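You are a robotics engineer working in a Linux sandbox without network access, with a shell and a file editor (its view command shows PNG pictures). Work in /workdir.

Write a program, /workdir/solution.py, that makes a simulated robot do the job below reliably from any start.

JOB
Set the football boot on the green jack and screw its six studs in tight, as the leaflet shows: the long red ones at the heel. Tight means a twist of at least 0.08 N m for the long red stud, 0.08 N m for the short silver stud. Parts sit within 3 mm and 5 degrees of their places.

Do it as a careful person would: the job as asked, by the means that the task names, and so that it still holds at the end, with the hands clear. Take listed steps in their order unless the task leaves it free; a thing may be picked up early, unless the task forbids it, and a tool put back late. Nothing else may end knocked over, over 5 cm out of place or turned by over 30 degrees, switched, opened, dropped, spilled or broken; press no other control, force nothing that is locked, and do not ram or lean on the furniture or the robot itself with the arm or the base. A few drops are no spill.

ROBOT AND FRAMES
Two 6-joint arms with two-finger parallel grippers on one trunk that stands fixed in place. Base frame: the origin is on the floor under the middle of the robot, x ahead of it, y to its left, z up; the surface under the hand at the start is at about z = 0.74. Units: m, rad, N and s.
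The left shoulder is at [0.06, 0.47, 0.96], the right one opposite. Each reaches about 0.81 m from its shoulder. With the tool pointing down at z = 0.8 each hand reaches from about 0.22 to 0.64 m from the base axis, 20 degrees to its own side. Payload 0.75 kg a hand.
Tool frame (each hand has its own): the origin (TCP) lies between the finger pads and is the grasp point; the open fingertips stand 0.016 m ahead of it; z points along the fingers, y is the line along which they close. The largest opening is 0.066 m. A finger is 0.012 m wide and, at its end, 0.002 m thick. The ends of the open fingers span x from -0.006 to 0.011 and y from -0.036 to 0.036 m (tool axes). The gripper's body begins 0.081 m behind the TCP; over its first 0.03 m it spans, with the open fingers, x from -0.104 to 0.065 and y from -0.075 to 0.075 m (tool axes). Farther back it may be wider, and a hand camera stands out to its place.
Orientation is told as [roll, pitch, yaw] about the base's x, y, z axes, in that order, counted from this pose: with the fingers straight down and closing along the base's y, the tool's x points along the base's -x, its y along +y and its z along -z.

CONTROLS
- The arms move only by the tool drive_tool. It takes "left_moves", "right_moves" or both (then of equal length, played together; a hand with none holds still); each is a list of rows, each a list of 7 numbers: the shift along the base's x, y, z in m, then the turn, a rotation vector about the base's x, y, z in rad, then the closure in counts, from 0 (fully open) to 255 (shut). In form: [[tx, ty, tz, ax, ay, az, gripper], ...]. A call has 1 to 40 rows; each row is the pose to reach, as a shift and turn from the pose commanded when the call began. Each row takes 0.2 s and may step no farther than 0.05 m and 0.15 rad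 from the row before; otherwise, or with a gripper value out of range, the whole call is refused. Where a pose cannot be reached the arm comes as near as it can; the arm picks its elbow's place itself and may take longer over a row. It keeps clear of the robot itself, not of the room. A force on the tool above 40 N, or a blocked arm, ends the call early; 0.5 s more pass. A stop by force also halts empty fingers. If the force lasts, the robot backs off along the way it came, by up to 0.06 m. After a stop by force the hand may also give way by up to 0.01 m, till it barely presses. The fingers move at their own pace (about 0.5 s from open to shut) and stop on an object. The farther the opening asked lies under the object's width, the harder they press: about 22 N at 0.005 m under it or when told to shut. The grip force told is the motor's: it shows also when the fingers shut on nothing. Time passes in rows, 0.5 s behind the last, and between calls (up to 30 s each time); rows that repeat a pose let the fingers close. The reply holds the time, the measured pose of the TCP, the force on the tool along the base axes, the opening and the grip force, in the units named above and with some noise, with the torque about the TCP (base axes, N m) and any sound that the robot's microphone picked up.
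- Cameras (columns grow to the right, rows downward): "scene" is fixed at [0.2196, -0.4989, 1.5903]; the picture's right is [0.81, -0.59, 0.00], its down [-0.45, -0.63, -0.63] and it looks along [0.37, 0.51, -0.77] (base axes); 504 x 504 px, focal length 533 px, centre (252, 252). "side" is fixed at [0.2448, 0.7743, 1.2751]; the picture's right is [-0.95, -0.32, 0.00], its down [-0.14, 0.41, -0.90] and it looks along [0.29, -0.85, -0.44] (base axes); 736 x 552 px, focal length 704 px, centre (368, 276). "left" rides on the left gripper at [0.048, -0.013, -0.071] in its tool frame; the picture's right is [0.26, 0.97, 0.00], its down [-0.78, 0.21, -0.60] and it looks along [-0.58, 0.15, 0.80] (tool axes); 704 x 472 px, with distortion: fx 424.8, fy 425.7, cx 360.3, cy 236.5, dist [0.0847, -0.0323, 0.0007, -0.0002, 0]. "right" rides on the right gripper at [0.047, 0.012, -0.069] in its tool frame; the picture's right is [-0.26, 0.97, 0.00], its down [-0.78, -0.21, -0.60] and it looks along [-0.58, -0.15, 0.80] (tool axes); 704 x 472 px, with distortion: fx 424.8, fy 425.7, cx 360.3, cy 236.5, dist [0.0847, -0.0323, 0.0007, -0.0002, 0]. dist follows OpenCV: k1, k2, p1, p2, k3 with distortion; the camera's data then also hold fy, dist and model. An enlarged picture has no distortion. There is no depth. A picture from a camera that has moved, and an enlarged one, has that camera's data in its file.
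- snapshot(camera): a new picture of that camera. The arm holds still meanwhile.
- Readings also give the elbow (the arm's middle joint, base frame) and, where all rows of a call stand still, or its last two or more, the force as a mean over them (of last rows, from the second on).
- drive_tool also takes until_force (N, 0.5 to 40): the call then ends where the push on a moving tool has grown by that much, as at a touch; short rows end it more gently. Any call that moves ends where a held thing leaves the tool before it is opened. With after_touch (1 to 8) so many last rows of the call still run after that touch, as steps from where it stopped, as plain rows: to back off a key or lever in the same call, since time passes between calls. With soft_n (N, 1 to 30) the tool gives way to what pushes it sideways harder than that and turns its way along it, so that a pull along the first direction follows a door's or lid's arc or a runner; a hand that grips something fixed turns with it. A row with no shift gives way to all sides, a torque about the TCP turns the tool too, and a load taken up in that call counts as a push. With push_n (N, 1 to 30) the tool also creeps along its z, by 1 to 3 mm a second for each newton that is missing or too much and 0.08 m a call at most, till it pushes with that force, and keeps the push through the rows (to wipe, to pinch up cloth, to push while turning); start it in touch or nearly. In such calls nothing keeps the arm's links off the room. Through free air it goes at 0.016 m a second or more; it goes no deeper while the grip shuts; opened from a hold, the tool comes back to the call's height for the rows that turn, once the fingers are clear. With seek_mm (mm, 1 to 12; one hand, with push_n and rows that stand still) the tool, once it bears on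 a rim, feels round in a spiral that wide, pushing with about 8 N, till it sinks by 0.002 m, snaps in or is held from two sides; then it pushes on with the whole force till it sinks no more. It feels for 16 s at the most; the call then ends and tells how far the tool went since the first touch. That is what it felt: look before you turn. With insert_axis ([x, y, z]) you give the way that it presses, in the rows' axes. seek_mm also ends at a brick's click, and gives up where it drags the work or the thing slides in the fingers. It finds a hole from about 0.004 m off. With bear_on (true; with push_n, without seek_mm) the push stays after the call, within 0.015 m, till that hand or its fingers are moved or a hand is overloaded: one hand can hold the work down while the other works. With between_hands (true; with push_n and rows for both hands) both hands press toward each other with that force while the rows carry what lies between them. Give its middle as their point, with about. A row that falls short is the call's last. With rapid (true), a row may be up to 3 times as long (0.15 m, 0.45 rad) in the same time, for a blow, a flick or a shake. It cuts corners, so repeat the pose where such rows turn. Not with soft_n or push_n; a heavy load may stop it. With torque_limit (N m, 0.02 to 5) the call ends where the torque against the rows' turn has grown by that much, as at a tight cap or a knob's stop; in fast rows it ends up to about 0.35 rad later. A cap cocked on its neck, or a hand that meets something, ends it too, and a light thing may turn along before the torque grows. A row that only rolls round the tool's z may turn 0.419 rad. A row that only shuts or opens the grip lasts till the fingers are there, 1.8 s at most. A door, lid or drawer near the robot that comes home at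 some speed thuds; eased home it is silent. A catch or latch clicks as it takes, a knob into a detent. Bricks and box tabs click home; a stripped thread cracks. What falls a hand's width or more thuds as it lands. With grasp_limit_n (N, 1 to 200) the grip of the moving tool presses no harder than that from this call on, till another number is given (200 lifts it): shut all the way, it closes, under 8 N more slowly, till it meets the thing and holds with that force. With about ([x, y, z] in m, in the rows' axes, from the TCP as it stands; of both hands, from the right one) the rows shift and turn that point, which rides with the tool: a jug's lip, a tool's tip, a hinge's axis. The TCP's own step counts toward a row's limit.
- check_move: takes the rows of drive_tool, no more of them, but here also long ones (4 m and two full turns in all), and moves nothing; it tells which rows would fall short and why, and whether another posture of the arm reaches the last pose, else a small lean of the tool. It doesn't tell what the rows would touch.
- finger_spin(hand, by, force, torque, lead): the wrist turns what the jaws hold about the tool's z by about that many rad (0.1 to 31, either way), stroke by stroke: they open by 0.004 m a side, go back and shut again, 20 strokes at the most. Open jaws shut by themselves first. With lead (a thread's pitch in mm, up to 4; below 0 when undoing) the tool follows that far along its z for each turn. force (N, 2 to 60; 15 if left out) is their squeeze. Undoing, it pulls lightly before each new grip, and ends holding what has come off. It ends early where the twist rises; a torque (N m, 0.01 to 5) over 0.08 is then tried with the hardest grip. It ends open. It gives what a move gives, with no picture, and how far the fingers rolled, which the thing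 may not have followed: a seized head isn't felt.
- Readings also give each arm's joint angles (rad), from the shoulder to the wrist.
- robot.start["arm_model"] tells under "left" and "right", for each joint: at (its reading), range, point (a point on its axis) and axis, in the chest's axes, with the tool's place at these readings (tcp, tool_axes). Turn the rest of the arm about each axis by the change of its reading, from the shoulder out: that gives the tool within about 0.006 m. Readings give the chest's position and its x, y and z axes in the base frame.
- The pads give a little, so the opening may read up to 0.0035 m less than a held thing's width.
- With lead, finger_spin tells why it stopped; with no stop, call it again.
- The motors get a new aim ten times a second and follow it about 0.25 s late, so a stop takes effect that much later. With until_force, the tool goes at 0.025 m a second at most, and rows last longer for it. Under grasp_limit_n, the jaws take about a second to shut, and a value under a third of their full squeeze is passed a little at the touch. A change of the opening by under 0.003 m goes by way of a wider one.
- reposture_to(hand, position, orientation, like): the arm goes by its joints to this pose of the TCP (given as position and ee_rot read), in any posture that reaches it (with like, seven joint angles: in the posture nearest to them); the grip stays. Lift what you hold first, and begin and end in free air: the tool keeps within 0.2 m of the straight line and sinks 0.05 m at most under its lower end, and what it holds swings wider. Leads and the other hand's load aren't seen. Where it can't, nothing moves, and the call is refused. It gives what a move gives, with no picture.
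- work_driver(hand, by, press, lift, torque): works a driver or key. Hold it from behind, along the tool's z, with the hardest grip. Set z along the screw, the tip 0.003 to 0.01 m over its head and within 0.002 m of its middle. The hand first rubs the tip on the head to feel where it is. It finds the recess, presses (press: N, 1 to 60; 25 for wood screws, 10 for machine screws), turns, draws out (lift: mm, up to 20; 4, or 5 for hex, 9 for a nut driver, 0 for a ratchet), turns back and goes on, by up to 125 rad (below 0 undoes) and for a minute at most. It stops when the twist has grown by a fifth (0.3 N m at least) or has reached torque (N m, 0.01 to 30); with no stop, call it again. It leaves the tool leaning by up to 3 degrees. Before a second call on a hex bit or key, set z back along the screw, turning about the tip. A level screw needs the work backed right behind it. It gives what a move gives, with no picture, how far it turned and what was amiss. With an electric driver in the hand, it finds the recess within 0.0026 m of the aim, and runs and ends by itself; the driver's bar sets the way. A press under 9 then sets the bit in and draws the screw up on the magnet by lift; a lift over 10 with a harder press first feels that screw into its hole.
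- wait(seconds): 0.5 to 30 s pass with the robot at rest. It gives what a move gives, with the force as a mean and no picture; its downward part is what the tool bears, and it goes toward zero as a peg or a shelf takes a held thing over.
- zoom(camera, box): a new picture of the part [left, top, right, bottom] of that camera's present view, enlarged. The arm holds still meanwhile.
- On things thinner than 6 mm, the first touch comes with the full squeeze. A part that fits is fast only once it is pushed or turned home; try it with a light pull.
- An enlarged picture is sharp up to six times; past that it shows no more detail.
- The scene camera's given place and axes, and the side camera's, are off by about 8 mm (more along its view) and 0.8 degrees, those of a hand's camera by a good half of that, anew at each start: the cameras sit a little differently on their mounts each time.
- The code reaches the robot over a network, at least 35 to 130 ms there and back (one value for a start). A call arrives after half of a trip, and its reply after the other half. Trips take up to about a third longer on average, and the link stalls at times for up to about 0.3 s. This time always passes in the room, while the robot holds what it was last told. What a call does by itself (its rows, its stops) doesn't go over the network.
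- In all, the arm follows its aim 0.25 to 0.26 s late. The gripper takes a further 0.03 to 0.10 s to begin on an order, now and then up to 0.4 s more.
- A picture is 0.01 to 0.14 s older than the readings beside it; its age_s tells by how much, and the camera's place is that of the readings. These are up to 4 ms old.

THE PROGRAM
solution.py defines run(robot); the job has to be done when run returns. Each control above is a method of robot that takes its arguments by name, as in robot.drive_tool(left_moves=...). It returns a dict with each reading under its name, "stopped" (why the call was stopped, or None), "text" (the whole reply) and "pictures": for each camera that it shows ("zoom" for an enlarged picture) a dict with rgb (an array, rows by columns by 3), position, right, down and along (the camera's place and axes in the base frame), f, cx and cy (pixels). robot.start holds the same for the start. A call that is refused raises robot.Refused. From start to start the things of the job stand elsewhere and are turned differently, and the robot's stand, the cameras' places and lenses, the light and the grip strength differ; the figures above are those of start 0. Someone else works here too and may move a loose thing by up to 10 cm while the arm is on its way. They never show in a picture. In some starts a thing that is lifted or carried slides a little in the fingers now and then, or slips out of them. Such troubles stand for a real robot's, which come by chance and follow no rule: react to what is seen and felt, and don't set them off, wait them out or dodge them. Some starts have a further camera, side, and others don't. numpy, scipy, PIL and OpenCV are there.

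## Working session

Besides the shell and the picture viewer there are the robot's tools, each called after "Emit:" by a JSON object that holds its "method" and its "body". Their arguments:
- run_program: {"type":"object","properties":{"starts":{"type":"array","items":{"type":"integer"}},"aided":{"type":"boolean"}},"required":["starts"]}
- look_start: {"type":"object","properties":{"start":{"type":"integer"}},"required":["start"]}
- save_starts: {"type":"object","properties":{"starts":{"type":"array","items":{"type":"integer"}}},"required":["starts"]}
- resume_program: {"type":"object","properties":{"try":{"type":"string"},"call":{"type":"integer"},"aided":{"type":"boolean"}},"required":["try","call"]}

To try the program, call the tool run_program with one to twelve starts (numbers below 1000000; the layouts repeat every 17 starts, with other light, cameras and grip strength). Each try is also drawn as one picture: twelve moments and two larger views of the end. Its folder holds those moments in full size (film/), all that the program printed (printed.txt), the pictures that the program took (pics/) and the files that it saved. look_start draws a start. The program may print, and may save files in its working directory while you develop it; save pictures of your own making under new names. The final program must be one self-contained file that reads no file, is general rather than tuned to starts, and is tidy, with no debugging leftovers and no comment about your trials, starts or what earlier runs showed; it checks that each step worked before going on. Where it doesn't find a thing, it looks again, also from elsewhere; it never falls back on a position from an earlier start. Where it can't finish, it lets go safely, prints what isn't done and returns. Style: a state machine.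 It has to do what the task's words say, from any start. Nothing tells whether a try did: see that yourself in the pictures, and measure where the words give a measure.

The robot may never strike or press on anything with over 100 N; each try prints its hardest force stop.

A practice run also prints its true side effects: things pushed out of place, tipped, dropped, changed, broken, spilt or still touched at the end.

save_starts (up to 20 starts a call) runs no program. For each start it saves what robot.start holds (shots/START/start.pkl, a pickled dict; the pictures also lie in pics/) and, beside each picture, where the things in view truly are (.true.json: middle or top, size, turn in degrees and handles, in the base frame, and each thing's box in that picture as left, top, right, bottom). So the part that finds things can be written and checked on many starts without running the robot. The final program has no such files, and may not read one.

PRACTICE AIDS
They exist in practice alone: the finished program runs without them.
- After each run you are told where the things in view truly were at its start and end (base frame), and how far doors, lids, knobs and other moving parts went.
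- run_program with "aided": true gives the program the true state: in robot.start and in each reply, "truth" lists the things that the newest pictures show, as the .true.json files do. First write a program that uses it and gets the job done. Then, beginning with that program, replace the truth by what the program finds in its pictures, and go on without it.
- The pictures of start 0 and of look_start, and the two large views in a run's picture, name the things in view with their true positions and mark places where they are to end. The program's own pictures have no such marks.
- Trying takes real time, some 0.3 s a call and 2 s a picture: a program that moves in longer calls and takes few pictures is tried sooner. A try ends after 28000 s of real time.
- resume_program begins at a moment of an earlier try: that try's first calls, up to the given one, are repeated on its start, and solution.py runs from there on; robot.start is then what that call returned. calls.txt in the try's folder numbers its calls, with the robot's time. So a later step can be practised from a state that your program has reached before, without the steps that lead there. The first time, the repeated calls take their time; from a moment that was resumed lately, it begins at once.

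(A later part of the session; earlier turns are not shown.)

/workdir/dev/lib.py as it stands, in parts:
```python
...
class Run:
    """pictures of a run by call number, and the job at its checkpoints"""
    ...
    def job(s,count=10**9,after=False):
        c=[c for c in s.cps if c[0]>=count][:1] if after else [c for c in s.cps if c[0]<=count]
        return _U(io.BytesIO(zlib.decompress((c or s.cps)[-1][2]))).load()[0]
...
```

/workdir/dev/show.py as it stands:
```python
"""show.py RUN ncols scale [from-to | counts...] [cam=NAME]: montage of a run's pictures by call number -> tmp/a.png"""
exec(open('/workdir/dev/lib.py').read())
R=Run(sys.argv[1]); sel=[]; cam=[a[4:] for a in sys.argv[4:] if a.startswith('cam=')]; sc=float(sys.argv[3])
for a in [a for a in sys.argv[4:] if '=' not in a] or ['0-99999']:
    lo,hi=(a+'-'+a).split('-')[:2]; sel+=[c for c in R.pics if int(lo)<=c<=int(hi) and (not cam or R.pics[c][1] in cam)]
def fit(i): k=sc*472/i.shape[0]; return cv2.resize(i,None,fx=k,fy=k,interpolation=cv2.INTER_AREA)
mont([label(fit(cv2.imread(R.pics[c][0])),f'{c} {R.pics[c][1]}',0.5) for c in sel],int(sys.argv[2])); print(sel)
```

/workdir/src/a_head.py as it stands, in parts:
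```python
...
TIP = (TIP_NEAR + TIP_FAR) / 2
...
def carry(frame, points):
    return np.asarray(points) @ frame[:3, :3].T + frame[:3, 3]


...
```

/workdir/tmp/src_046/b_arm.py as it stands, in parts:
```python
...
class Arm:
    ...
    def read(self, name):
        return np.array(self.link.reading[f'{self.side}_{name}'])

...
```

Emit:
{"method": "run_program", "body": {"starts": [61,63,65,69,75,110,315,1005,4331,20013,123460,777766], "aided": false}}

```text
start 61: the program ran to its end; ended at 3122 s after 1293 calls; force stops 0; side effects: none; picture: runs/047_start61/film.png
truly, at the start (base frame, m): football boot middle [0.539, 0.284, 0.816], turned 162.0 degrees; long red stud middle [0.446, -0.225, 0.767], turned -55.0 degrees; long red stud middle [0.43, -0.114, 0.767], turned -55.0 degrees; short silver stud middle [0.389, -0.143, 0.764], turned -55.0 degrees; short silver stud middle [0.417, -0.184, 0.764], turned -55.0 degrees; short silver stud middle [0.458, -0.155, 0.764], turned -55.0 degrees; short silver stud middle [0.487, -0.196, 0.764], turned -55.0 degrees; stud block middle [0.438, -0.17, 0.75], turned -55.0 degrees; carrying board middle [0.539, 0.284, 0.787], turned 162.0 degrees
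truly, at the end (base frame, m): football boot middle [0.559, -0.02, 0.844], turned 180.0 degrees; long red stud middle [0.581, 0.066, 0.904], turned -128.0 degrees; long red stud middle [0.54, 0.067, 0.904], turned 170.0 degrees; short silver stud middle [0.536, -0.047, 0.902], turned -169.0 degrees; short silver stud middle [0.581, -0.097, 0.902], turned -175.0 degrees; short silver stud middle [0.533, -0.097, 0.902], turned -172.0 degrees; short silver stud middle [0.586, -0.048, 0.902], turned -172.0 degrees; stud block middle [0.438, -0.17, 0.75], turned -56.0 degrees; carrying board middle [0.539, 0.284, 0.787], turned 162.0 degrees
reach_for_boot: the boot is no longer where it was
reach_for_boot: the boot is no longer where it was
reach_for_boot: the boot is no longer where it was
inspect_boot: the boot has rolled on the jack
inspect_boot: the boot has rolled on the jack
Done: the boot is on the jack, with six tight studs.

start 63: the program ran to its end; ended at 2897 s after 1225 calls; force stops 0; side effects: none; picture: runs/047_start63/film.png
truly, at the start (base frame, m): football boot middle [0.428, 0.145, 0.816], turned 176.0 degrees; long red stud middle [0.539, -0.395, 0.767], turned -61.0 degrees; long red stud middle [0.535, -0.283, 0.767], turned -61.0 degrees; short silver stud middle [0.491, -0.307, 0.764], turned -61.0 degrees; short silver stud middle [0.515, -0.351, 0.764], turned -61.0 degrees; short silver stud middle [0.559, -0.327, 0.764], turned -61.0 degrees; short silver stud middle [0.583, -0.371, 0.764], turned -61.0 degrees; stud block middle [0.537, -0.339, 0.75], turned -61.0 degrees; carrying board middle [0.429, 0.145, 0.787], turned 176.0 degrees
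truly, at the end (base frame, m): football boot middle [0.56, -0.02, 0.844], turned 180.0 degrees; long red stud middle [0.581, 0.067, 0.904], turned -129.0 degrees; long red stud middle [0.54, 0.067, 0.904], turned 169.0 degrees; short silver stud middle [0.536, -0.047, 0.902], turned -168.0 degrees; short silver stud middle [0.582, -0.097, 0.902], turned -174.0 degrees; short silver stud middle [0.534, -0.096, 0.902], turned -172.0 degrees; short silver stud middle [0.586, -0.047, 0.902], turned -172.0 degrees; stud block middle [0.537, -0.339, 0.75], turned -61.0 degrees; carrying board middle [0.429, 0.145, 0.787], turned 176.0 degrees
inspect_boot: the boot has rolled on the jack
Done: the boot is on the jack, with six tight studs.

start 65: the program ran to its end; ended at 3001 s after 1265 calls; force stops 0; side effects: none; picture: runs/047_start65/film.png
truly, at the start (base frame, m): football boot middle [0.464, 0.262, 0.816], turned 172.0 degrees; long red stud middle [0.44, -0.232, 0.767], turned -62.0 degrees; long red stud middle [0.439, -0.12, 0.767], turned -62.0 degrees; short silver stud middle [0.394, -0.143, 0.764], turned -62.0 degrees; short silver stud middle [0.417, -0.187, 0.764], turned -62.0 degrees; short silver stud middle [0.462, -0.164, 0.764], turned -62.0 degrees; short silver stud middle [0.485, -0.209, 0.764], turned -62.0 degrees; carrying board middle [0.464, 0.262, 0.787], turned 172.0 degrees; stud block middle [0.44, -0.176, 0.75], turned -62.0 degrees
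truly, at the end (base frame, m): football boot middle [0.56, -0.019, 0.844], turned 180.0 degrees; long red stud middle [0.581, 0.067, 0.904], turned -128.0 degrees; long red stud middle [0.54, 0.067, 0.904], turned 170.0 degrees; short silver stud middle [0.581, -0.096, 0.902], turned -174.0 degrees; short silver stud middle [0.536, -0.047, 0.902], turned -168.0 degrees; short silver stud middle [0.533, -0.096, 0.902], turned -172.0 degrees; short silver stud middle [0.586, -0.047, 0.902], turned -172.0 degrees; carrying board middle [0.464, 0.262, 0.787], turned 172.0 degrees; stud block middle [0.439, -0.176, 0.75], turned -62.0 degrees
inspect_boot: the boot has rolled on the jack
inspect_boot: the boot has rolled on the jack
set_stud: the stud does not go into its socket
Done: the boot is on the jack, with six tight studs.

start 69: the program ran to its end; ended at 2919 s after 1224 calls; force stops 0; side effects: none; picture: runs/047_start69/film.png
truly, at the start (base frame, m): football boot middle [0.615, 0.272, 0.816], turned 162.0 degrees; long red stud middle [0.462, -0.308, 0.767], turned -79.0 degrees; long red stud middle [0.491, -0.2, 0.767], turned -79.0 degrees; short silver stud middle [0.442, -0.21, 0.764], turned -79.0 degrees; short silver stud middle [0.452, -0.259, 0.764], turned -79.0 degrees; short silver stud middle [0.501, -0.249, 0.764], turned -79.0 degrees; short silver stud middle [0.511, -0.298, 0.764], turned -79.0 degrees; stud block middle [0.477, -0.254, 0.75], turned -79.0 degrees; carrying board middle [0.615, 0.271, 0.787], turned 162.0 degrees
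truly, at the end (base frame, m): football boot middle [0.559, -0.02, 0.844], turned 180.0 degrees; long red stud middle [0.58, 0.067, 0.904], turned -143.0 degrees; long red stud middle [0.539, 0.067, 0.904], turned 169.0 degrees; short silver stud middle [0.582, -0.097, 0.902], turned -175.0 degrees; short silver stud middle [0.536, -0.047, 0.902], turned -169.0 degrees; short silver stud middle [0.534, -0.096, 0.902], turned -172.0 degrees; short silver stud middle [0.586, -0.047, 0.902], turned -169.0 degrees; stud block middle [0.476, -0.254, 0.75], turned -79.0 degrees; carrying board middle [0.605, 0.273, 0.787], turned 167.0 degrees
Done: the boot is on the jack, with six tight studs.

start 75: the program ran to its end; ended at 2864 s after 1247 calls; force stops 0; side effects: none; picture: runs/047_start75/film.png
truly, at the start (base frame, m): football boot middle [0.612, 0.259, 0.816], turned -167.0 degrees; long red stud middle [0.511, -0.374, 0.767], turned -78.0 degrees; long red stud middle [0.54, -0.266, 0.767], turned -78.0 degrees; short silver stud middle [0.491, -0.276, 0.764], turned -78.0 degrees; short silver stud middle [0.501, -0.325, 0.764], turned -78.0 degrees; short silver stud middle [0.55, -0.315, 0.764], turned -78.0 degrees; short silver stud middle [0.56, -0.364, 0.764], turned -78.0 degrees; stud block middle [0.525, -0.32, 0.75], turned -78.0 degrees
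truly, at the end (base frame, m): football boot middle [0.56, -0.02, 0.844], turned 180.0 degrees; long red stud middle [0.581, 0.067, 0.904], turned -129.0 degrees; long red stud middle [0.54, 0.067, 0.904], turned 169.0 degrees; short silver stud middle [0.536, -0.047, 0.902], turned -169.0 degrees; short silver stud middle [0.582, -0.096, 0.902], turned -175.0 degrees; short silver stud middle [0.534, -0.096, 0.902], turned -172.0 degrees; short silver stud middle [0.586, -0.047, 0.902], turned -170.0 degrees; stud block middle [0.523, -0.321, 0.75], turned -78.0 degrees; carrying board middle [0.613, 0.259, 0.787], turned -167.0 degrees
inspect_boot: the boot has rolled on the jack
Done: the boot is on the jack, with six tight studs.

start 110: the program ran to its end; ended at 2971 s after 1271 calls; force stops 0; side effects: none; picture: runs/047_start110/film.png
truly, at the start (base frame, m): football boot middle [0.497, 0.253, 0.816], turned 156.0 degrees; long red stud middle [0.481, -0.32, 0.767], turned -75.0 degrees; long red stud middle [0.503, -0.21, 0.767], turned -75.0 degrees; short silver stud middle [0.455, -0.223, 0.764], turned -75.0 degrees; short silver stud middle [0.468, -0.271, 0.764], turned -75.0 degrees; short silver stud middle [0.516, -0.258, 0.764], turned -75.0 degrees; short silver stud middle [0.529, -0.307, 0.764], turned -75.0 degrees; stud block middle [0.492, -0.265, 0.75], turned -75.0 degrees; carrying board middle [0.497, 0.253, 0.787], turned 156.0 degrees
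truly, at the end (base frame, m): football boot middle [0.559, -0.02, 0.844], turned 180.0 degrees; long red stud middle [0.58, 0.067, 0.904], turned -128.0 degrees; long red stud middle [0.539, 0.067, 0.904], turned 170.0 degrees; short silver stud middle [0.581, -0.097, 0.902], turned -175.0 degrees; short silver stud middle [0.536, -0.047, 0.902], turned -170.0 degrees; short silver stud middle [0.533, -0.096, 0.902], turned -173.0 degrees; short silver stud middle [0.586, -0.047, 0.902], turned -172.0 degrees; carrying board middle [0.497, 0.253, 0.787], turned 156.0 degrees; stud block middle [0.492, -0.265, 0.75], turned -75.0 degrees
feel_for_pin: the pin does not enter the last
feel_for_pin: the pin does not enter the last
feel_for_pin: the pin does not enter the last
set_stud: the stud is not seen over its socket
inspect_boot: the boot has rolled on the jack
Done: the boot is on the jack, with six tight studs.

start 315: the program ran to its end; ended at 3271 s after 1351 calls; force stops 0; side effects: none; picture: runs/047_start315/film.png
truly, at the start (base frame, m): football boot middle [0.533, 0.267, 0.816], turned 169.0 degrees; long red stud middle [0.512, -0.346, 0.767], turned -90.0 degrees; long red stud middle [0.563, -0.246, 0.767], turned -90.0 degrees; short silver stud middle [0.513, -0.246, 0.764], turned -90.0 degrees; short silver stud middle [0.512, -0.296, 0.764], turned -90.0 degrees; short silver stud middle [0.562, -0.296, 0.764], turned -90.0 degrees; short silver stud middle [0.562, -0.346, 0.764], turned -90.0 degrees; stud block middle [0.537, -0.296, 0.75], turned -90.0 degrees; carrying board middle [0.533, 0.267, 0.787], turned 169.0 degrees
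truly, at the end (base frame, m): football boot middle [0.559, -0.02, 0.844], turned 180.0 degrees; long red stud middle [0.581, 0.067, 0.904], turned -127.0 degrees; long red stud middle [0.54, 0.067, 0.904], turned 170.0 degrees; short silver stud middle [0.581, -0.097, 0.902], turned -175.0 degrees; short silver stud middle [0.536, -0.047, 0.902], turned -169.0 degrees; short silver stud middle [0.533, -0.096, 0.902], turned -172.0 degrees; short silver stud middle [0.586, -0.047, 0.902], turned -171.0 degrees; stud block middle [0.533, -0.296, 0.75], turned -89.0 degrees; carrying board middle [0.533, 0.267, 0.787], turned 169.0 degrees
inspect_boot: the boot has rolled on the jack
reach_for_stud: the stud is no longer where it was
reach_for_stud: the stud is no longer where it was
reach_for_stud: the stud is no longer where it was
reach_for_stud: the stud is no longer where it was
reach_for_stud: the stud is no longer where it was
reach_for_stud: the stud is no longer where it was
reach_for_stud: the stud is no longer where it was
reach_for_stud: the stud is no longer where it was
reach_for_stud: the stud is no longer where it was
reach_for_stud: the stud is no longer where it was
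reach_for_stud: the stud is no longer where it was
Done: the boot is on the jack, with six tight studs.

start 1005: the program ran to its end; ended at 2828 s after 1205 calls; force stops 0; side effects: none; picture: runs/047_start1005/film.png
truly, at the start (base frame, m): football boot middle [0.444, 0.176, 0.816], turned 165.0 degrees; long red stud middle [0.5, -0.333, 0.767], turned -65.0 degrees; long red stud middle [0.503, -0.221, 0.767], turned -65.0 degrees; short silver stud middle [0.458, -0.242, 0.764], turned -65.0 degrees; short silver stud middle [0.479, -0.287, 0.764], turned -65.0 degrees; short silver stud middle [0.524, -0.266, 0.764], turned -65.0 degrees; short silver stud middle [0.545, -0.312, 0.764], turned -65.0 degrees; carrying board middle [0.445, 0.176, 0.787], turned 165.0 degrees; stud block middle [0.501, -0.277, 0.75], turned -65.0 degrees
truly, at the end (base frame, m): football boot middle [0.56, -0.02, 0.844], turned 180.0 degrees; long red stud middle [0.581, 0.067, 0.904], turned -129.0 degrees; long red stud middle [0.54, 0.067, 0.904], turned 171.0 degrees; short silver stud middle [0.536, -0.047, 0.902], turned -168.0 degrees; short silver stud middle [0.582, -0.097, 0.902], turned -174.0 degrees; short silver stud middle [0.534, -0.096, 0.902], turned -172.0 degrees; short silver stud middle [0.586, -0.047, 0.902], turned -172.0 degrees; stud block middle [0.501, -0.277, 0.75], turned -65.0 degrees; carrying board middle [0.445, 0.176, 0.787], turned 165.0 degrees
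inspect_boot: the boot has rolled on the jack
Done: the boot is on the jack, with six tight studs.

start 4331: the program ran to its end; ended at 2723 s after 1191 calls; force stops 0; side effects: none; picture: runs/047_start4331/film.png
truly, at the start (base frame, m): football boot middle [0.604, 0.317, 0.816], turned -170.0 degrees; long red stud middle [0.543, -0.358, 0.767], turned -109.0 degrees; long red stud middle [0.623, -0.28, 0.767], turned -109.0 degrees; short silver stud middle [0.576, -0.264, 0.764], turned -109.0 degrees; short silver stud middle [0.56, -0.311, 0.764], turned -109.0 degrees; short silver stud middle [0.607, -0.327, 0.764], turned -109.0 degrees; short silver stud middle [0.591, -0.374, 0.764], turned -109.0 degrees; stud block middle [0.583, -0.319, 0.75], turned -109.0 degrees
truly, at the end (base frame, m): football boot middle [0.56, -0.02, 0.844], turned 180.0 degrees; long red stud middle [0.581, 0.067, 0.904], turned -128.0 degrees; long red stud middle [0.54, 0.067, 0.904], turned 170.0 degrees; short silver stud middle [0.582, -0.096, 0.902], turned 125.0 degrees; short silver stud middle [0.536, -0.047, 0.902], turned -169.0 degrees; short silver stud middle [0.534, -0.096, 0.902], turned -172.0 degrees; short silver stud middle [0.586, -0.047, 0.902], turned -172.0 degrees; stud block middle [0.583, -0.319, 0.75], turned -109.0 degrees; carrying board middle [0.604, 0.317, 0.787], turned -171.0 degrees
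inspect_boot: the boot has rolled on the jack
Done: the boot is on the jack, with six tight studs.

start 20013: the program ran to its end; ended at 341 s after 203 calls; force stops 0; side effects: none; picture: runs/047_start20013/film.png
truly, at the start (base frame, m): football boot middle [0.538, 0.283, 0.816], turned -146.0 degrees; long red stud middle [0.427, -0.353, 0.767], turned -116.0 degrees; long red stud middle [0.516, -0.285, 0.767], turned -116.0 degrees; short silver stud middle [0.471, -0.263, 0.764], turned -116.0 degrees; short silver stud middle [0.449, -0.308, 0.764], turned -116.0 degrees; short silver stud middle [0.494, -0.33, 0.764], turned -116.0 degrees; short silver stud middle [0.472, -0.375, 0.764], turned -116.0 degrees; stud block middle [0.472, -0.319, 0.75], turned -116.0 degrees; carrying board middle [0.538, 0.283, 0.787], turned -146.0 degrees
truly, at the end (base frame, m): football boot middle [0.556, 0.272, 0.819], turned -158.0 degrees; long red stud middle [0.427, -0.353, 0.767], turned -116.0 degrees; long red stud middle [0.516, -0.285, 0.767], turned -116.0 degrees; short silver stud middle [0.471, -0.263, 0.764], turned -116.0 degrees; short silver stud middle [0.449, -0.308, 0.764], turned -116.0 degrees; short silver stud middle [0.494, -0.33, 0.764], turned -116.0 degrees; short silver stud middle [0.472, -0.375, 0.764], turned -116.0 degrees; stud block middle [0.472, -0.319, 0.75], turned -116.0 degrees; carrying board middle [0.542, 0.281, 0.787], turned -146.0 degrees
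lift_boot: stopped in row 9 (left hand): the held thing left the tool
find_boot: the boot's sockets are not made out
find_boot: the boot's sockets are not made out
find_boot: the boot's sockets are not made out
find_boot: the boot's sockets are not made out
find_boot: the boot's sockets are not made out
find_boot: the boot's sockets are not made out
find_boot: the boot's sockets are not made out
find_boot: the boot's sockets are not made out
find_boot: the boot's sockets are not made out
Not done: the boot is not set level on the jack; no tight stud at the far heel; no tight stud at the near heel; no tight stud at the far ball; no tight stud at the near ball; no tight stud at the far toe; no tight stud at the near toe.

start 123460: the program ran to its end; ended at 2914 s after 1231 calls; force stops 0; side effects: none; picture: runs/047_start123460/film.png
truly, at the start (base frame, m): football boot middle [0.453, 0.211, 0.816], turned 150.0 degrees; long red stud middle [0.406, -0.302, 0.767], turned -83.0 degrees; long red stud middle [0.444, -0.197, 0.767], turned -83.0 degrees; short silver stud middle [0.395, -0.203, 0.764], turned -83.0 degrees; short silver stud middle [0.4, -0.253, 0.764], turned -83.0 degrees; short silver stud middle [0.45, -0.247, 0.764], turned -83.0 degrees; short silver stud middle [0.456, -0.297, 0.764], turned -83.0 degrees; carrying board middle [0.453, 0.211, 0.787], turned 150.0 degrees; stud block middle [0.425, -0.25, 0.75], turned -83.0 degrees
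truly, at the end (base frame, m): football boot middle [0.559, -0.02, 0.844], turned 179.0 degrees; long red stud middle [0.581, 0.067, 0.904], turned -127.0 degrees; long red stud middle [0.54, 0.067, 0.905], turned 170.0 degrees; short silver stud middle [0.534, -0.096, 0.902], turned 128.0 degrees; short silver stud middle [0.582, -0.097, 0.902], turned -176.0 degrees; short silver stud middle [0.536, -0.047, 0.902], turned 131.0 degrees; short silver stud middle [0.586, -0.047, 0.902], turned -172.0 degrees; stud block middle [0.424, -0.25, 0.75], turned -83.0 degrees; carrying board middle [0.453, 0.211, 0.787], turned 150.0 degrees
check_stud: the stud does not show down on its socket
inspect_boot: the boot has rolled on the jack
inspect_boot: the boot has rolled on the jack
Done: the boot is on the jack, with six tight studs.

start 777766: the program ran to its end; ended at 2932 s after 1248 calls; force stops 0; side effects: none; picture: runs/047_start777766/film.png
truly, at the start (base frame, m): football boot middle [0.499, 0.256, 0.816], turned 146.0 degrees; long red stud middle [0.576, -0.362, 0.767], turned -64.0 degrees; long red stud middle [0.578, -0.25, 0.767], turned -64.0 degrees; short silver stud middle [0.532, -0.272, 0.764], turned -64.0 degrees; short silver stud middle [0.554, -0.317, 0.764], turned -64.0 degrees; short silver stud middle [0.599, -0.295, 0.764], turned -64.0 degrees; short silver stud middle [0.621, -0.34, 0.764], turned -64.0 degrees; carrying board middle [0.499, 0.256, 0.787], turned 146.0 degrees; stud block middle [0.577, -0.306, 0.75], turned -64.0 degrees
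truly, at the end (base frame, m): football boot middle [0.56, -0.019, 0.844], turned 180.0 degrees; long red stud middle [0.581, 0.067, 0.904], turned -128.0 degrees; long red stud middle [0.54, 0.067, 0.904], turned 170.0 degrees; short silver stud middle [0.536, -0.046, 0.902], turned -168.0 degrees; short silver stud middle [0.582, -0.096, 0.902], turned 171.0 degrees; short silver stud middle [0.534, -0.096, 0.902], turned -172.0 degrees; short silver stud middle [0.586, -0.047, 0.902], turned -172.0 degrees; carrying board middle [0.499, 0.256, 0.787], turned 146.0 degrees; stud block middle [0.576, -0.306, 0.75], turned -64.0 degrees
check_stud: the stud does not show down on its socket
inspect_boot: the boot has rolled on the jack
inspect_boot: the boot has rolled on the jack
Done: the boot is on the jack, with six tight studs.
```

```bash
cd /workdir; sed -n '/reach_for_boot/,$p' runs/047_start20013/notes.txt | sed -E 's/ +/ /g' | cut -c1-180 | head -50; python dev/show.py 047_start20013 4 0.45 34-75
```

```text
32 52s ===== reach_for_boot
34 55s sight boot left 8 surprise 1.2 misfit 0.22 [-0.05 0.26 -0.04 -0.15 0.09 1.23]
36 56s sight boot left 6 surprise 5.7 misfit 0.57 [-0.27 -1.04 0.22 1.15 -0.62 -7.11]
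39 62s nudge [ 0.6 -1.01 0.49] step [ 1.61 0. -1.96 0. 0. 0. ] short [ 1.58 0.5 -2.44 -30.11 -0.18 33.88]
40 64s nudge [-0.59 -0.88 -0.76] step [ 6.75 -0. 0. 0. -11.56 9.63] short [ -0.55 0.67 -1.15 -38.73 -1.17 38.44]
41 66s nudge [-1.28 0.56 -1.5 ] step [ -1.17 -0. 0. -38.4 0. 37.24] short [ 0.41 0.02 -0.6 -40.07 -0.52 41.88]
42 68s nudge [-1.39 -0.15 -1.41] step [ 0. 0. 0. -35.82 0. 37.48] short [ 0.23 -0.21 0.05 -25.76 -0.62 22.76]
43 70s ===== lift_boot
45 75s STOPPED stopped in row 9 (left hand): the held thing left the tool; the commanded pose is now the measured one
45 75s SETBACK stopped in row 9 (left hand): the held thing left the tool
45 75s []
45 75s []
45 75s ===== recover_boot
49 84s ===== find_boot
55 93s spot boot 0.9837 [0.56 0.26 0.87 0. 0. 0.41]
63 105s SETBACK the boot's sockets are not made out
63 105s []
63 105s []
63 105s ===== recover_boot
66 112s ===== find_boot
72 121s spot boot 1.155 [0.55 0.27 0.87 0. 0. 0.43]
80 132s SETBACK the boot's sockets are not made out
80 132s []
80 132s []
80 132s ===== recover_boot
83 140s ===== find_boot
89 149s spot boot 1.107 [0.55 0.27 0.87 0. 0. 0.42]
97 160s SETBACK the boot's sockets are not made out
97 160s []
97 160s []
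97 160s ===== recover_boot
100 167s ===== find_boot
106 177s spot boot 0.9819 [0.55 0.28 0.87 0. 0. 0.45]
114 190s SETBACK the boot's sockets are not made out
114 190s []
114 190s []
114 190s ===== recover_boot
117 197s ===== find_boot
123 206s spot boot 1.158 [0.55 0.27 0.87 0. 0. 0.43]
131 218s SETBACK the boot's sockets are not made out
131 218s []
131 218s []
131 218s ===== recover_boot
134 226s ===== find_boot
140 235s spot boot 1.107 [0.55 0.27 0.87 0. 0. 0.42]
148 247s SETBACK the boot's sockets are not made out
148 247s []
148 247s []
148 247s ===== recover_boot
151 255s ===== find_boot
[34, 36, 51, 53, 55, 57, 59, 61, 63, 68, 70, 72, 74]
```

View /workdir/tmp/a.png

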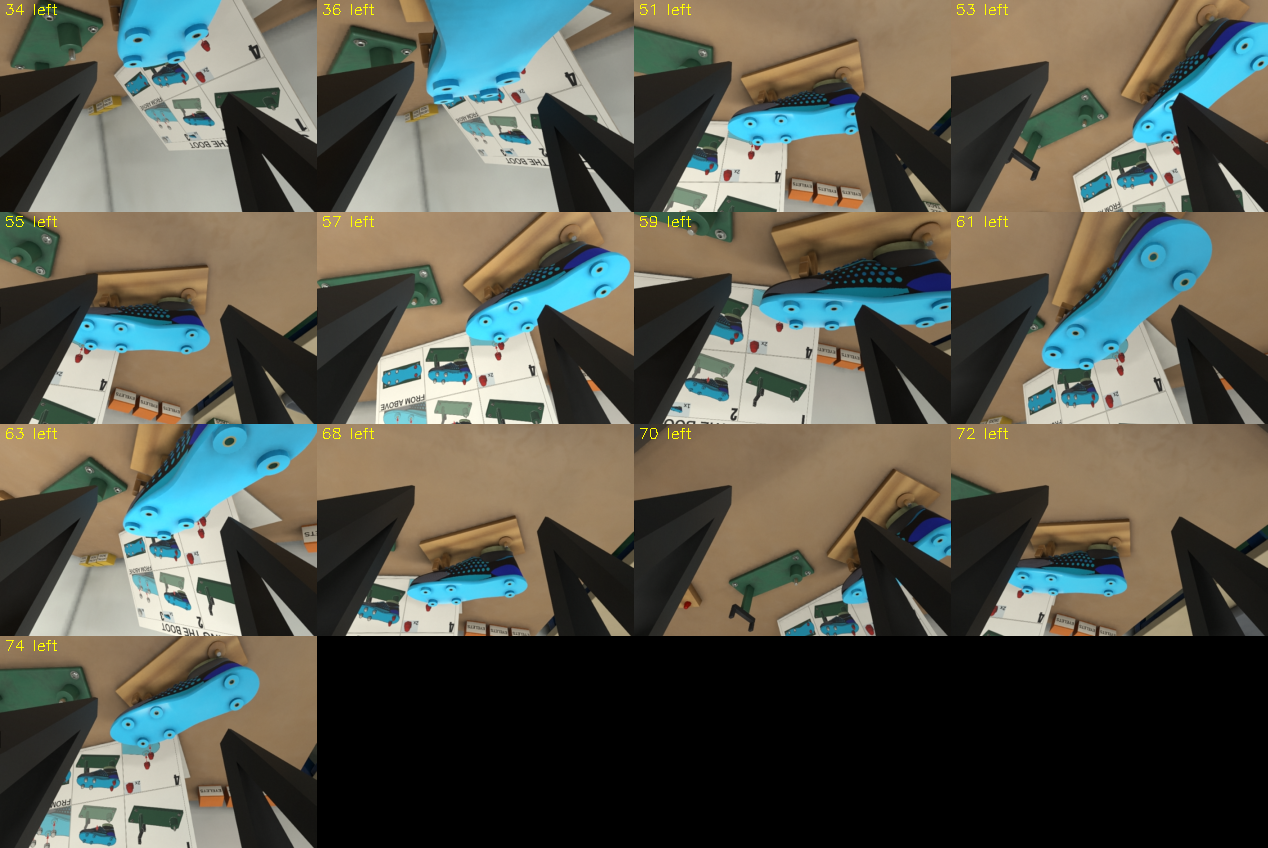

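View /workdir/runs/047_start20013/film.png

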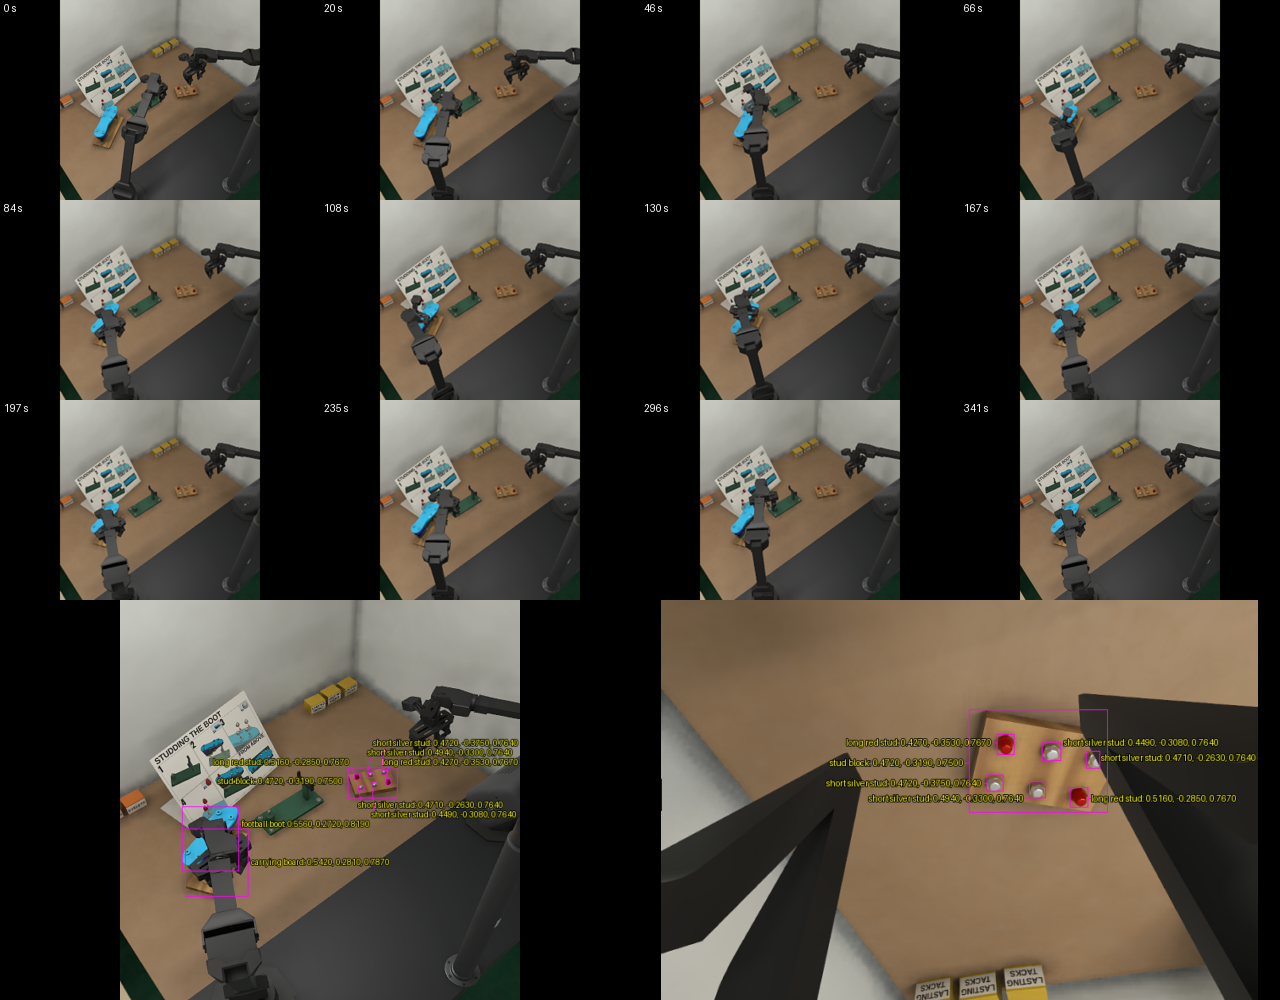

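```bash
cd /workdir && cat > tmp/slip.py <<'EOF'
exec(open('/workdir/dev/lib.py').read())
for d in ['047_start20013','037_start14','040_start14','047_start61','046_start55','040_start21']:
    R=Run(d); c=[c[0] for c in R.cps if c[1]=='lift_boot'][0]; print(d)
    for n,k,r in R.log[1:]:
        if c-1<=r.get('count',0)<=c+3 and 'left_position' in r:
            print(' ',r['count'],n,len(k.get('left_moves',[])),'%.1f'%r['time'],np.array(r['left_position'])*1000,r['left_ft_force'],r['left_finger_gap'],r['left_grasp_force'],np.array(r['left_joint angles'])[4:],(r['stopped'] or '')[:40])
EOF
python tmp/slip.py; grep -n -E "detail block|grasp|sight block|SETBACK" runs/047_start315/notes.txt | sed -E 's/ +/ /g' | cut -c1-130 | head -60; sed -n '/find_boot/,/lift_boot/p' runs/047_start61/notes.txt | sed -E 's/ +/ /g' | cut -c1-130 | grep -v '\[\]'
```

```text
047_start20013
  42 drive_tool 7 68.0 [531.1 300.5 860.7] [1.1, 0.0, -0.8] 0.066 0.1 [ 1.73  0.27 -2.45] 
  43 drive_tool 2 69.9 [531.  300.5 860.8] [2.7, -1.5, 0.5] 0.0619 30.1 [ 1.72  0.27 -2.45] 
  44 drive_tool 11 72.7 [532.2 300.7 892.6] [3.1, -0.8, -11.6] 0.0611 27.0 [ 1.38  0.28 -2.09] 
  45 drive_tool 9 75.1 [532.8 300.  967.6] [-1.6, 0.0, -0.2] 0.0 23.6 [ 0.81  0.36 -1.5 ] stopped in row 9 (left hand): the held t
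  46 drive_tool 2 76.5 [532.8 300.1 967.6] [-0.3, -0.3, -1.0] 0.0655 0.2 [ 0.81  0.36 -1.49] 
58:76 139s sight block right 12 surprise 0.8 misfit 0.38 [ 0.93 -0.12 1.25 0.12 0.04 2.6 ]
59:78 143s sight block right 12 surprise 0.7 misfit 0.43 [-0.13 -0.28 -0.02 0.29 -0.37 -1.33]
61:78 143s grasp [1.94 0. 7.33]
62:81 149s detail block right score 0.26 surprise 0.7 [-0.24 -0.57]
64:83 152s detail block right score 0.43 surprise 0.6 [-0.24 0. ]
160:258 586s sight block right 10 surprise 0.3 misfit 0.34 [ 0.13 0.35 0.06 -0.15 0.03 -3.41]
162:258 586s grasp [1.72 3. 7.32]
163:261 592s detail block right score 0.27 surprise 0.3 [0. 0.24]
166:264 599s detail block right score 0.43 surprise 0.4 [-0.16 -0.08]
265:441 1026s sight block right 8 surprise 0.4 misfit 0.32 [ 0.24 0.11 -0.23 -0.07 -0.01 -0.81]
267:441 1026s grasp [1.89 5. 7.32]
268:444 1032s detail block right score 0.36 surprise 0.6 [-0.16 -0.41]
271:447 1039s detail block right score 0.46 surprise 0.4 [0.16 0. ]
366:620 1456s SETBACK the boot has rolled on the jack
379:636 1497s sight block right 6 surprise 0.8 misfit 0.31 [ 0.26 0.85 0.14 0.05 -0.23 11.59]
381:636 1497s grasp [1.49 2. 1.05]
382:639 1503s detail block right score 0.25 surprise 0.5 [-0.08 -0.33]
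384:641 1507s detail block right score 0.44 surprise 0.9 [0.25 0.33]
495:830 1978s sight block right 4 surprise 0.1 misfit 0.03 [-0.09 0.68 0.07 -0.02 -0.03 0.53]
497:830 1978s grasp [1.98 1. 1.05]
498:833 1984s detail block right score 0.17 surprise 0.5 [ 0. -0.33]
499:833 1984s SETBACK the stud is no longer where it was
508:841 2007s sight block right 4 surprise 0.2 misfit 0.09 [-0.35 0.21 0.18 -0.05 -0.07 1.2 ]
510:841 2007s grasp [1.98 1. 1.05]
511:844 2014s detail block right score 0.18 surprise 0.6 [ 0.4 -0.08]
512:844 2014s SETBACK the stud is no longer where it was
521:852 2039s sight block right 4 surprise 0.2 misfit 0.09 [ 0.23 -0.14 -0.17 0.04 0.07 -0.79]
523:852 2039s grasp [1.98 1. 1.05]
524:855 2046s detail block right score 0.19 surprise 0.5 [ 0.08 -0.32]
525:855 2046s SETBACK the stud is no longer where it was
534:863 2072s sight block right 4 surprise 0.1 misfit 0.02 [ 0.07 0. 0.04 -0.01 -0.02 0.29]
536:863 2072s grasp [1.98 1. 1.05]
537:866 2079s detail block right score 0.16 surprise 0.6 [ 0.16 -0.32]
538:866 2079s SETBACK the stud is no longer where it was
547:874 2104s sight block right 4 surprise 0.3 misfit 0.10 [-0.31 0.44 0.21 -0.06 -0.07 -0.36]
549:874 2104s grasp [1.98 1. 1.05]
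550:877 2111s detail block right score 0.17 surprise 0.3 [-0.16 -0.16]
551:877 2111s SETBACK the stud is no longer where it was
560:885 2135s sight block right 4 surprise 0.0 misfit 0.00 [ 0. -0.24 0. -0. -0. 1.72]
562:885 2135s grasp [1.98 1. 1.05]
563:888 2142s detail block right score 0.17 surprise 0.6 [ 0. -0.41]
564:888 2142s SETBACK the stud is no longer where it was
573:896 2166s sight block right 4 surprise 0.4 misfit 0.17 [ 0.21 0.05 -0.3 0.08 0.16 -1.13]
575:896 2166s grasp [1.98 1. 1.05]
576:899 2173s detail block right score 0.15 surprise 0.2 [-0.08 0.08]
577:899 2173s SETBACK the stud is no longer where it was
586:907 2196s sight block right 4 surprise 0.2 misfit 0.08 [-0.25 -0.08 0.15 -0.04 -0.06 0.2 ]
588:907 2196s grasp [1.98 1. 1.05]
589:910 2202s detail block right score 0.18 surprise 0.8 [ 0.41 -0.32]
590:910 2202s SETBACK the stud is no longer where it was
599:918 2227s sight block right 4 surprise 0.3 misfit 0.12 [ 0.4 -0.1 -0.2 0.05 0.09 -0.38]
601:918 2227s grasp [1.98 1. 1.05]
602:921 2234s detail block right score 0.22 surprise 0.3 [-0.16 0. ]
603:921 2234s SETBACK the stud is no longer where it was
612:929 2257s sight block right 4 surprise 0.1 misfit 0.05 [ 0.09 -0.19 -0.08 0.02 0.04 -0.67]
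614:929 2257s grasp [1.98 1. 1.05]
615:932 2264s detail block right score 0.22 surprise 0.4 [ 0.16 -0.16]
618:935 2270s detail block right score 0.46 surprise 0.4 [-0.16 0. ]
742:1139 2759s sight block right 2 surprise 0.0 misfit 0.00 [-0.6 0.52 0. -0. -0. -1.88]
744:1139 2759s grasp [1.95 4. 1.05]
24 41s ===== find_boot
24 41s spot boot 1.139 [ 0.53 0.28 0.87 0. 0. -0.35]
26 44s sight boot left 12 surprise 0.7 misfit 0.19 [-7.87 -5.08 -0.28 -1.54 -0.14 36.02]
28 47s sight boot left 12 surprise 1.8 misfit 0.30 [ 0.4 1.47 0.4 -0.52 1.95 -4.46]
30 50s sight boot left 12 surprise 1.2 misfit 0.34 [ 0.16 0.23 0.21 -0.4 0.14 1.01]
32 54s sight boot left 12 surprise 1.8 misfit 0.30 [ 0.32 0.46 -0.62 -1.57 -0.36 -1.55]
32 54s ===== reach_for_boot
34 58s sight boot left 8 surprise 1.9 misfit 0.47 [ 0.08 0.2 -0.26 0.08 1.83 0.15]
36 60s SETBACK the boot is no longer where it was
36 60s ===== recover_boot
39 71s ===== find_boot
45 81s spot boot 1.057 [ 0.54 0.28 0.87 0. 0. -0.34]
47 84s sight boot left 12 surprise 0.7 misfit 0.36 [-5.92 -3.07 0.57 0.57 -0.55 27.06]
49 88s sight boot left 12 surprise 0.7 misfit 0.39 [ 0.01 0.16 0.13 -0.05 -0.11 0.59]
51 92s sight boot left 12 surprise 1.4 misfit 0.18 [-0.02 -0.45 -0.02 -0.29 -0.39 -0.49]
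53 95s sight boot left 12 surprise 1.8 misfit 0.25 [-0.16 -0.31 0.13 0.04 1.12 -1.61]
53 95s ===== reach_for_boot
55 99s sight boot left 8 surprise 1.4 misfit 0.44 [ 0.15 -0.08 -0.12 0.21 0.77 -0.82]
57 101s SETBACK the boot is no longer where it was
57 101s ===== recover_boot
60 112s ===== find_boot
66 122s spot boot 1.182 [ 0.53 0.28 0.87 0. 0. -0.35]
68 125s sight boot left 12 surprise 0.7 misfit 0.22 [-11.03 -5.27 0.63 0.16 -0.78 37.14]
70 129s sight boot left 12 surprise 1.0 misfit 0.45 [ 0.25 -0.03 -0.21 -0.64 0.02 0.55]
72 133s sight boot left 12 surprise 1.1 misfit 0.24 [-0.34 -0.05 0.08 0.09 0.07 -0.02]
74 136s sight boot left 12 surprise 1.3 misfit 0.27 [-0.13 0.15 -0.23 0.18 -0.28 -0.61]
74 136s ===== reach_for_boot
76 140s sight boot left 8 surprise 1.1 misfit 0.26 [-0.1 -0.15 0.05 0.37 0.77 -0.44]
78 142s SETBACK the boot is no longer where it was
78 142s ===== recover_boot
81 153s ===== find_boot
87 163s spot boot 1.109 [ 0.53 0.28 0.87 0. 0. -0.34]
89 166s sight boot left 12 surprise 0.7 misfit 0.26 [-8.98 -4.35 0.16 0.89 -0.64 31.91]
91 168s sight boot left 12 surprise 1.0 misfit 0.30 [ 0.09 -0.03 0.28 -0.47 0.07 0.63]
93 172s sight boot left 12 surprise 0.6 misfit 0.13 [ 0.01 -0.1 0.07 0.16 0.01 -0.38]
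95 175s sight boot left 12 surprise 1.3 misfit 0.18 [ 0.22 0.05 0.04 -0.26 0.58 -0.95]
95 175s ===== reach_for_boot
97 179s sight boot left 8 surprise 1.0 misfit 0.25 [-0.02 -0.02 -0.18 -0.42 0.29 0.2 ]
99 181s sight boot left 8 surprise 2.0 misfit 0.70 [ 0.05 0.02 -0.18 0.66 0.14 -0.48]
102 187s ===== lift_bootTraceback (most recent call last):
  File "/workdir/tmp/slip.py", line 3, in <module>
    R=Run(d); c=[c[0] for c in R.cps if c[1]=='lift_boot'][0]; print(d)
                ~~~~~~~~~~~~~~~~~~~~~~~~~~~~~~~~~~~~~~~~~~^^^
IndexError: list index out of range
```

```bash
cd /workdir && cat > tmp/slip.py <<'EOF'
exec(open('/workdir/dev/lib.py').read())
R=Run('037_start14')
for n,k,r in R.log[1:]:
    if 36<=r.get('count',0)<=46 and 'left_position' in r: print(' ',r['count'],n,len(k.get('left_moves',[])),'%.1f'%r['time'],np.array(r['left_position'])*1000,r['left_ft_force'],r['left_finger_gap'],r['left_grasp_force'],np.array(r['left_joint angles'])[4:],(r['stopped'] or '')[:40])
for d in sorted(glob.glob('/workdir/runs/04[0467]_*')):
    d=os.path.basename(d)
    R=Run(d); c=[c[0] for c in R.cps if c[1]=='lift_boot'][0]; c2=([c[0] for c in R.cps if c[1]=='watch_boot']+[c+2])[0]
    print(d,' '.join('%.1f/%.0f/%.0f'%(r['left_finger_gap']*1000,r['left_grasp_force'],r['left_ft_force'][2]) for n,k,r in R.log[1:] if c<=r.get('count',0)<=c2 and 'left_position' in r), (carry(R.job(c).grasp,TIP)*1000).round(0))
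EOF
python tmp/slip.py; python dev/show.py 047_start315 3 0.5 833 844 932 935 81 639; cp tmp/a.png tmp/b.png;  python dev/show.py 047_start61 4 0.45 34 36 57 99
```

```text
  37 drive_tool 9 58.9 [466.5 295.  856.7] [-4.9, 0.6, 1.8] 0.066 0.0 [ 1.12  0.85 -2.61] 
  38 drive_tool 7 60.9 [466.  280.4 857.4] [-1.1, 0.8, -0.8] 0.066 0.1 [ 1.14  0.82 -2.6 ] 
  39 drive_tool 2 62.0 [466.3 280.4 857.5] [-4.4, 0.2, 0.7] 0.062 28.8 [ 1.14  0.82 -2.6 ] 
  40 drive_tool 11 64.3 [469.2 278.2 893.2] [-0.9, 1.0, 2.6] 0.0 22.5 [ 1.09  0.86 -2.51] stopped in row 9 (left hand): the held t
040_start11 61.5/33/0 60.9/31/-12 60.9/31/-10 60.9/31/-4 [ -5. -12. -24.]
040_start14 62.0/29/2 62.0/29/-11 62.0/29/-10 62.0/28/-5 [ -7. -11. -24.]
040_start18 61.5/33/0 60.7/30/0 60.2/28/-11 60.2/28/-10 60.2/28/-4 [ -5. -12. -25.]
040_start2 61.8/30/-0 61.3/28/-11 61.0/28/-10 61.0/28/-6 [ -5. -11. -24.]
040_start21 62.1/23/1 62.1/23/-10 62.1/23/-11 62.1/23/-6 [ -6. -12. -24.]
040_start7 61.9/33/2 61.1/31/-11 60.6/29/-11 60.6/29/-6 [ -6. -11. -23.]
044_start22 62.1/32/3 62.1/33/-12 62.1/33/-11 62.1/33/-6 [ -7. -11. -23.]
044_start35 62.0/33/-0 61.6/32/-2 61.6/32/-11 61.6/32/-11 61.6/32/-5 [ -6. -12. -24.]
044_start37 61.8/33/1 61.7/33/-9 60.6/33/-12 58.4/33/-6 [ -6. -12. -24.]
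044_start40 62.3/25/1 62.3/25/-12 62.3/25/-11 61.7/23/-5 [ -6. -11. -24.]
044_start42 61.9/33/-0 61.4/32/-11 61.4/31/-10 60.3/28/-3 [ -6. -12. -24.]
044_start43 62.0/29/0 61.2/26/-12 61.2/26/-11 61.2/26/-6 [ -5. -11. -24.]
044_start44 62.2/29/0 62.2/29/-10 61.2/26/-11 61.2/26/-5 [ -7. -12. -24.]
044_start46 62.1/21/-0 62.1/21/-12 62.1/21/-11 62.1/21/-6 [ -5. -12. -25.]
044_start47 62.0/27/1 62.0/27/-11 62.0/27/-10 62.0/27/-5 [ -6. -11. -23.]
044_start5 61.6/33/0 61.1/30/-12 61.1/30/-12 59.8/27/-6 [ -6. -12. -24.]
046_start34 61.9/23/3 61.0/21/-10 61.0/21/-11 61.0/21/-5 [ -6. -12. -25.]
046_start37 61.8/33/-0 61.8/33/-10 61.8/33/-12 61.8/33/-6 [ -6. -12. -24.]
046_start39 62.2/33/4 61.5/31/-12 61.5/31/-11 61.5/31/-6 [ -6. -11. -25.]
046_start40 62.3/25/0 62.3/25/-11 62.3/25/-10 62.3/25/-6 [ -6. -10. -24.]
046_start43 62.2/29/-1 61.2/26/-10 61.2/26/-10 61.2/26/-4 [ -6. -12. -24.]
046_start45 61.8/33/-1 61.1/31/-12 60.7/30/-10 60.7/30/-5 [ -6. -12. -24.]
046_start48 62.3/23/3 61.9/22/-11 61.9/22/-11 61.6/22/-6 [ -7. -11. -25.]
046_start49 61.4/32/-0 61.2/31/-0 60.4/29/-11 60.4/29/-11 60.4/28/-6 [ -6. -12. -25.]
046_start5 62.1/33/-0 61.4/31/-11 61.4/30/-12 61.4/30/-6 [ -7. -11. -23.]
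046_start50 62.0/28/-1 61.1/26/-12 61.1/26/-11 60.9/25/-6 [ -6. -12. -24.]
046_start53 61.8/33/0 61.3/32/-11 61.3/31/-11 61.3/31/-7 [ -6. -11. -23.]
046_start55 62.1/29/0 62.1/29/-10 62.1/29/-10 62.1/29/-5 [ -5. -11. -24.]
047_start1005 62.4/25/1 61.9/24/-11 61.9/24/-11 61.9/24/-6 [ -6. -11. -24.]
047_start110 62.2/32/-1 61.9/31/-10 61.9/31/-10 61.8/31/-4 [ -6. -11. -23.]
047_start123460 61.6/33/1 60.9/31/-11 60.9/31/-10 60.9/31/-6 [ -6. -12. -24.]
047_start20013 61.9/30/0 61.1/27/-12 0.0/24/-0 [ -7. -11. -23.]
047_start315 61.9/30/-1 61.0/26/-11 61.0/26/-12 61.0/26/-5 [ -5. -12. -25.]
047_start4331 61.9/26/-0 61.6/24/-12 61.6/25/-10 61.6/26/-5 [ -6. -12. -24.]
047_start61 62.4/33/-1 62.4/33/-11 62.4/33/-10 62.2/32/-6 [ -5. -11. -23.]
047_start63 61.9/28/0 61.4/27/-12 61.4/26/-10 61.4/27/-6 [ -6. -12. -24.]
047_start65 61.7/33/-0 61.1/31/-13 61.1/30/-11 61.1/31/-6 [ -6. -12. -24.]
047_start69 62.3/33/0 61.9/32/-0 61.9/32/-12 61.9/32/-11 61.9/31/-4 [ -6. -11. -24.]
047_start75 61.9/33/2 61.9/33/-12 61.9/33/-11 61.9/33/-6 [ -7. -11. -24.]
047_start777766 61.9/32/-1 61.5/33/-11 61.5/32/-11 61.9/32/-6 [ -5. -12. -24.]
[833, 844, 932, 935, 81, 639]
[34, 36, 57, 99]
```

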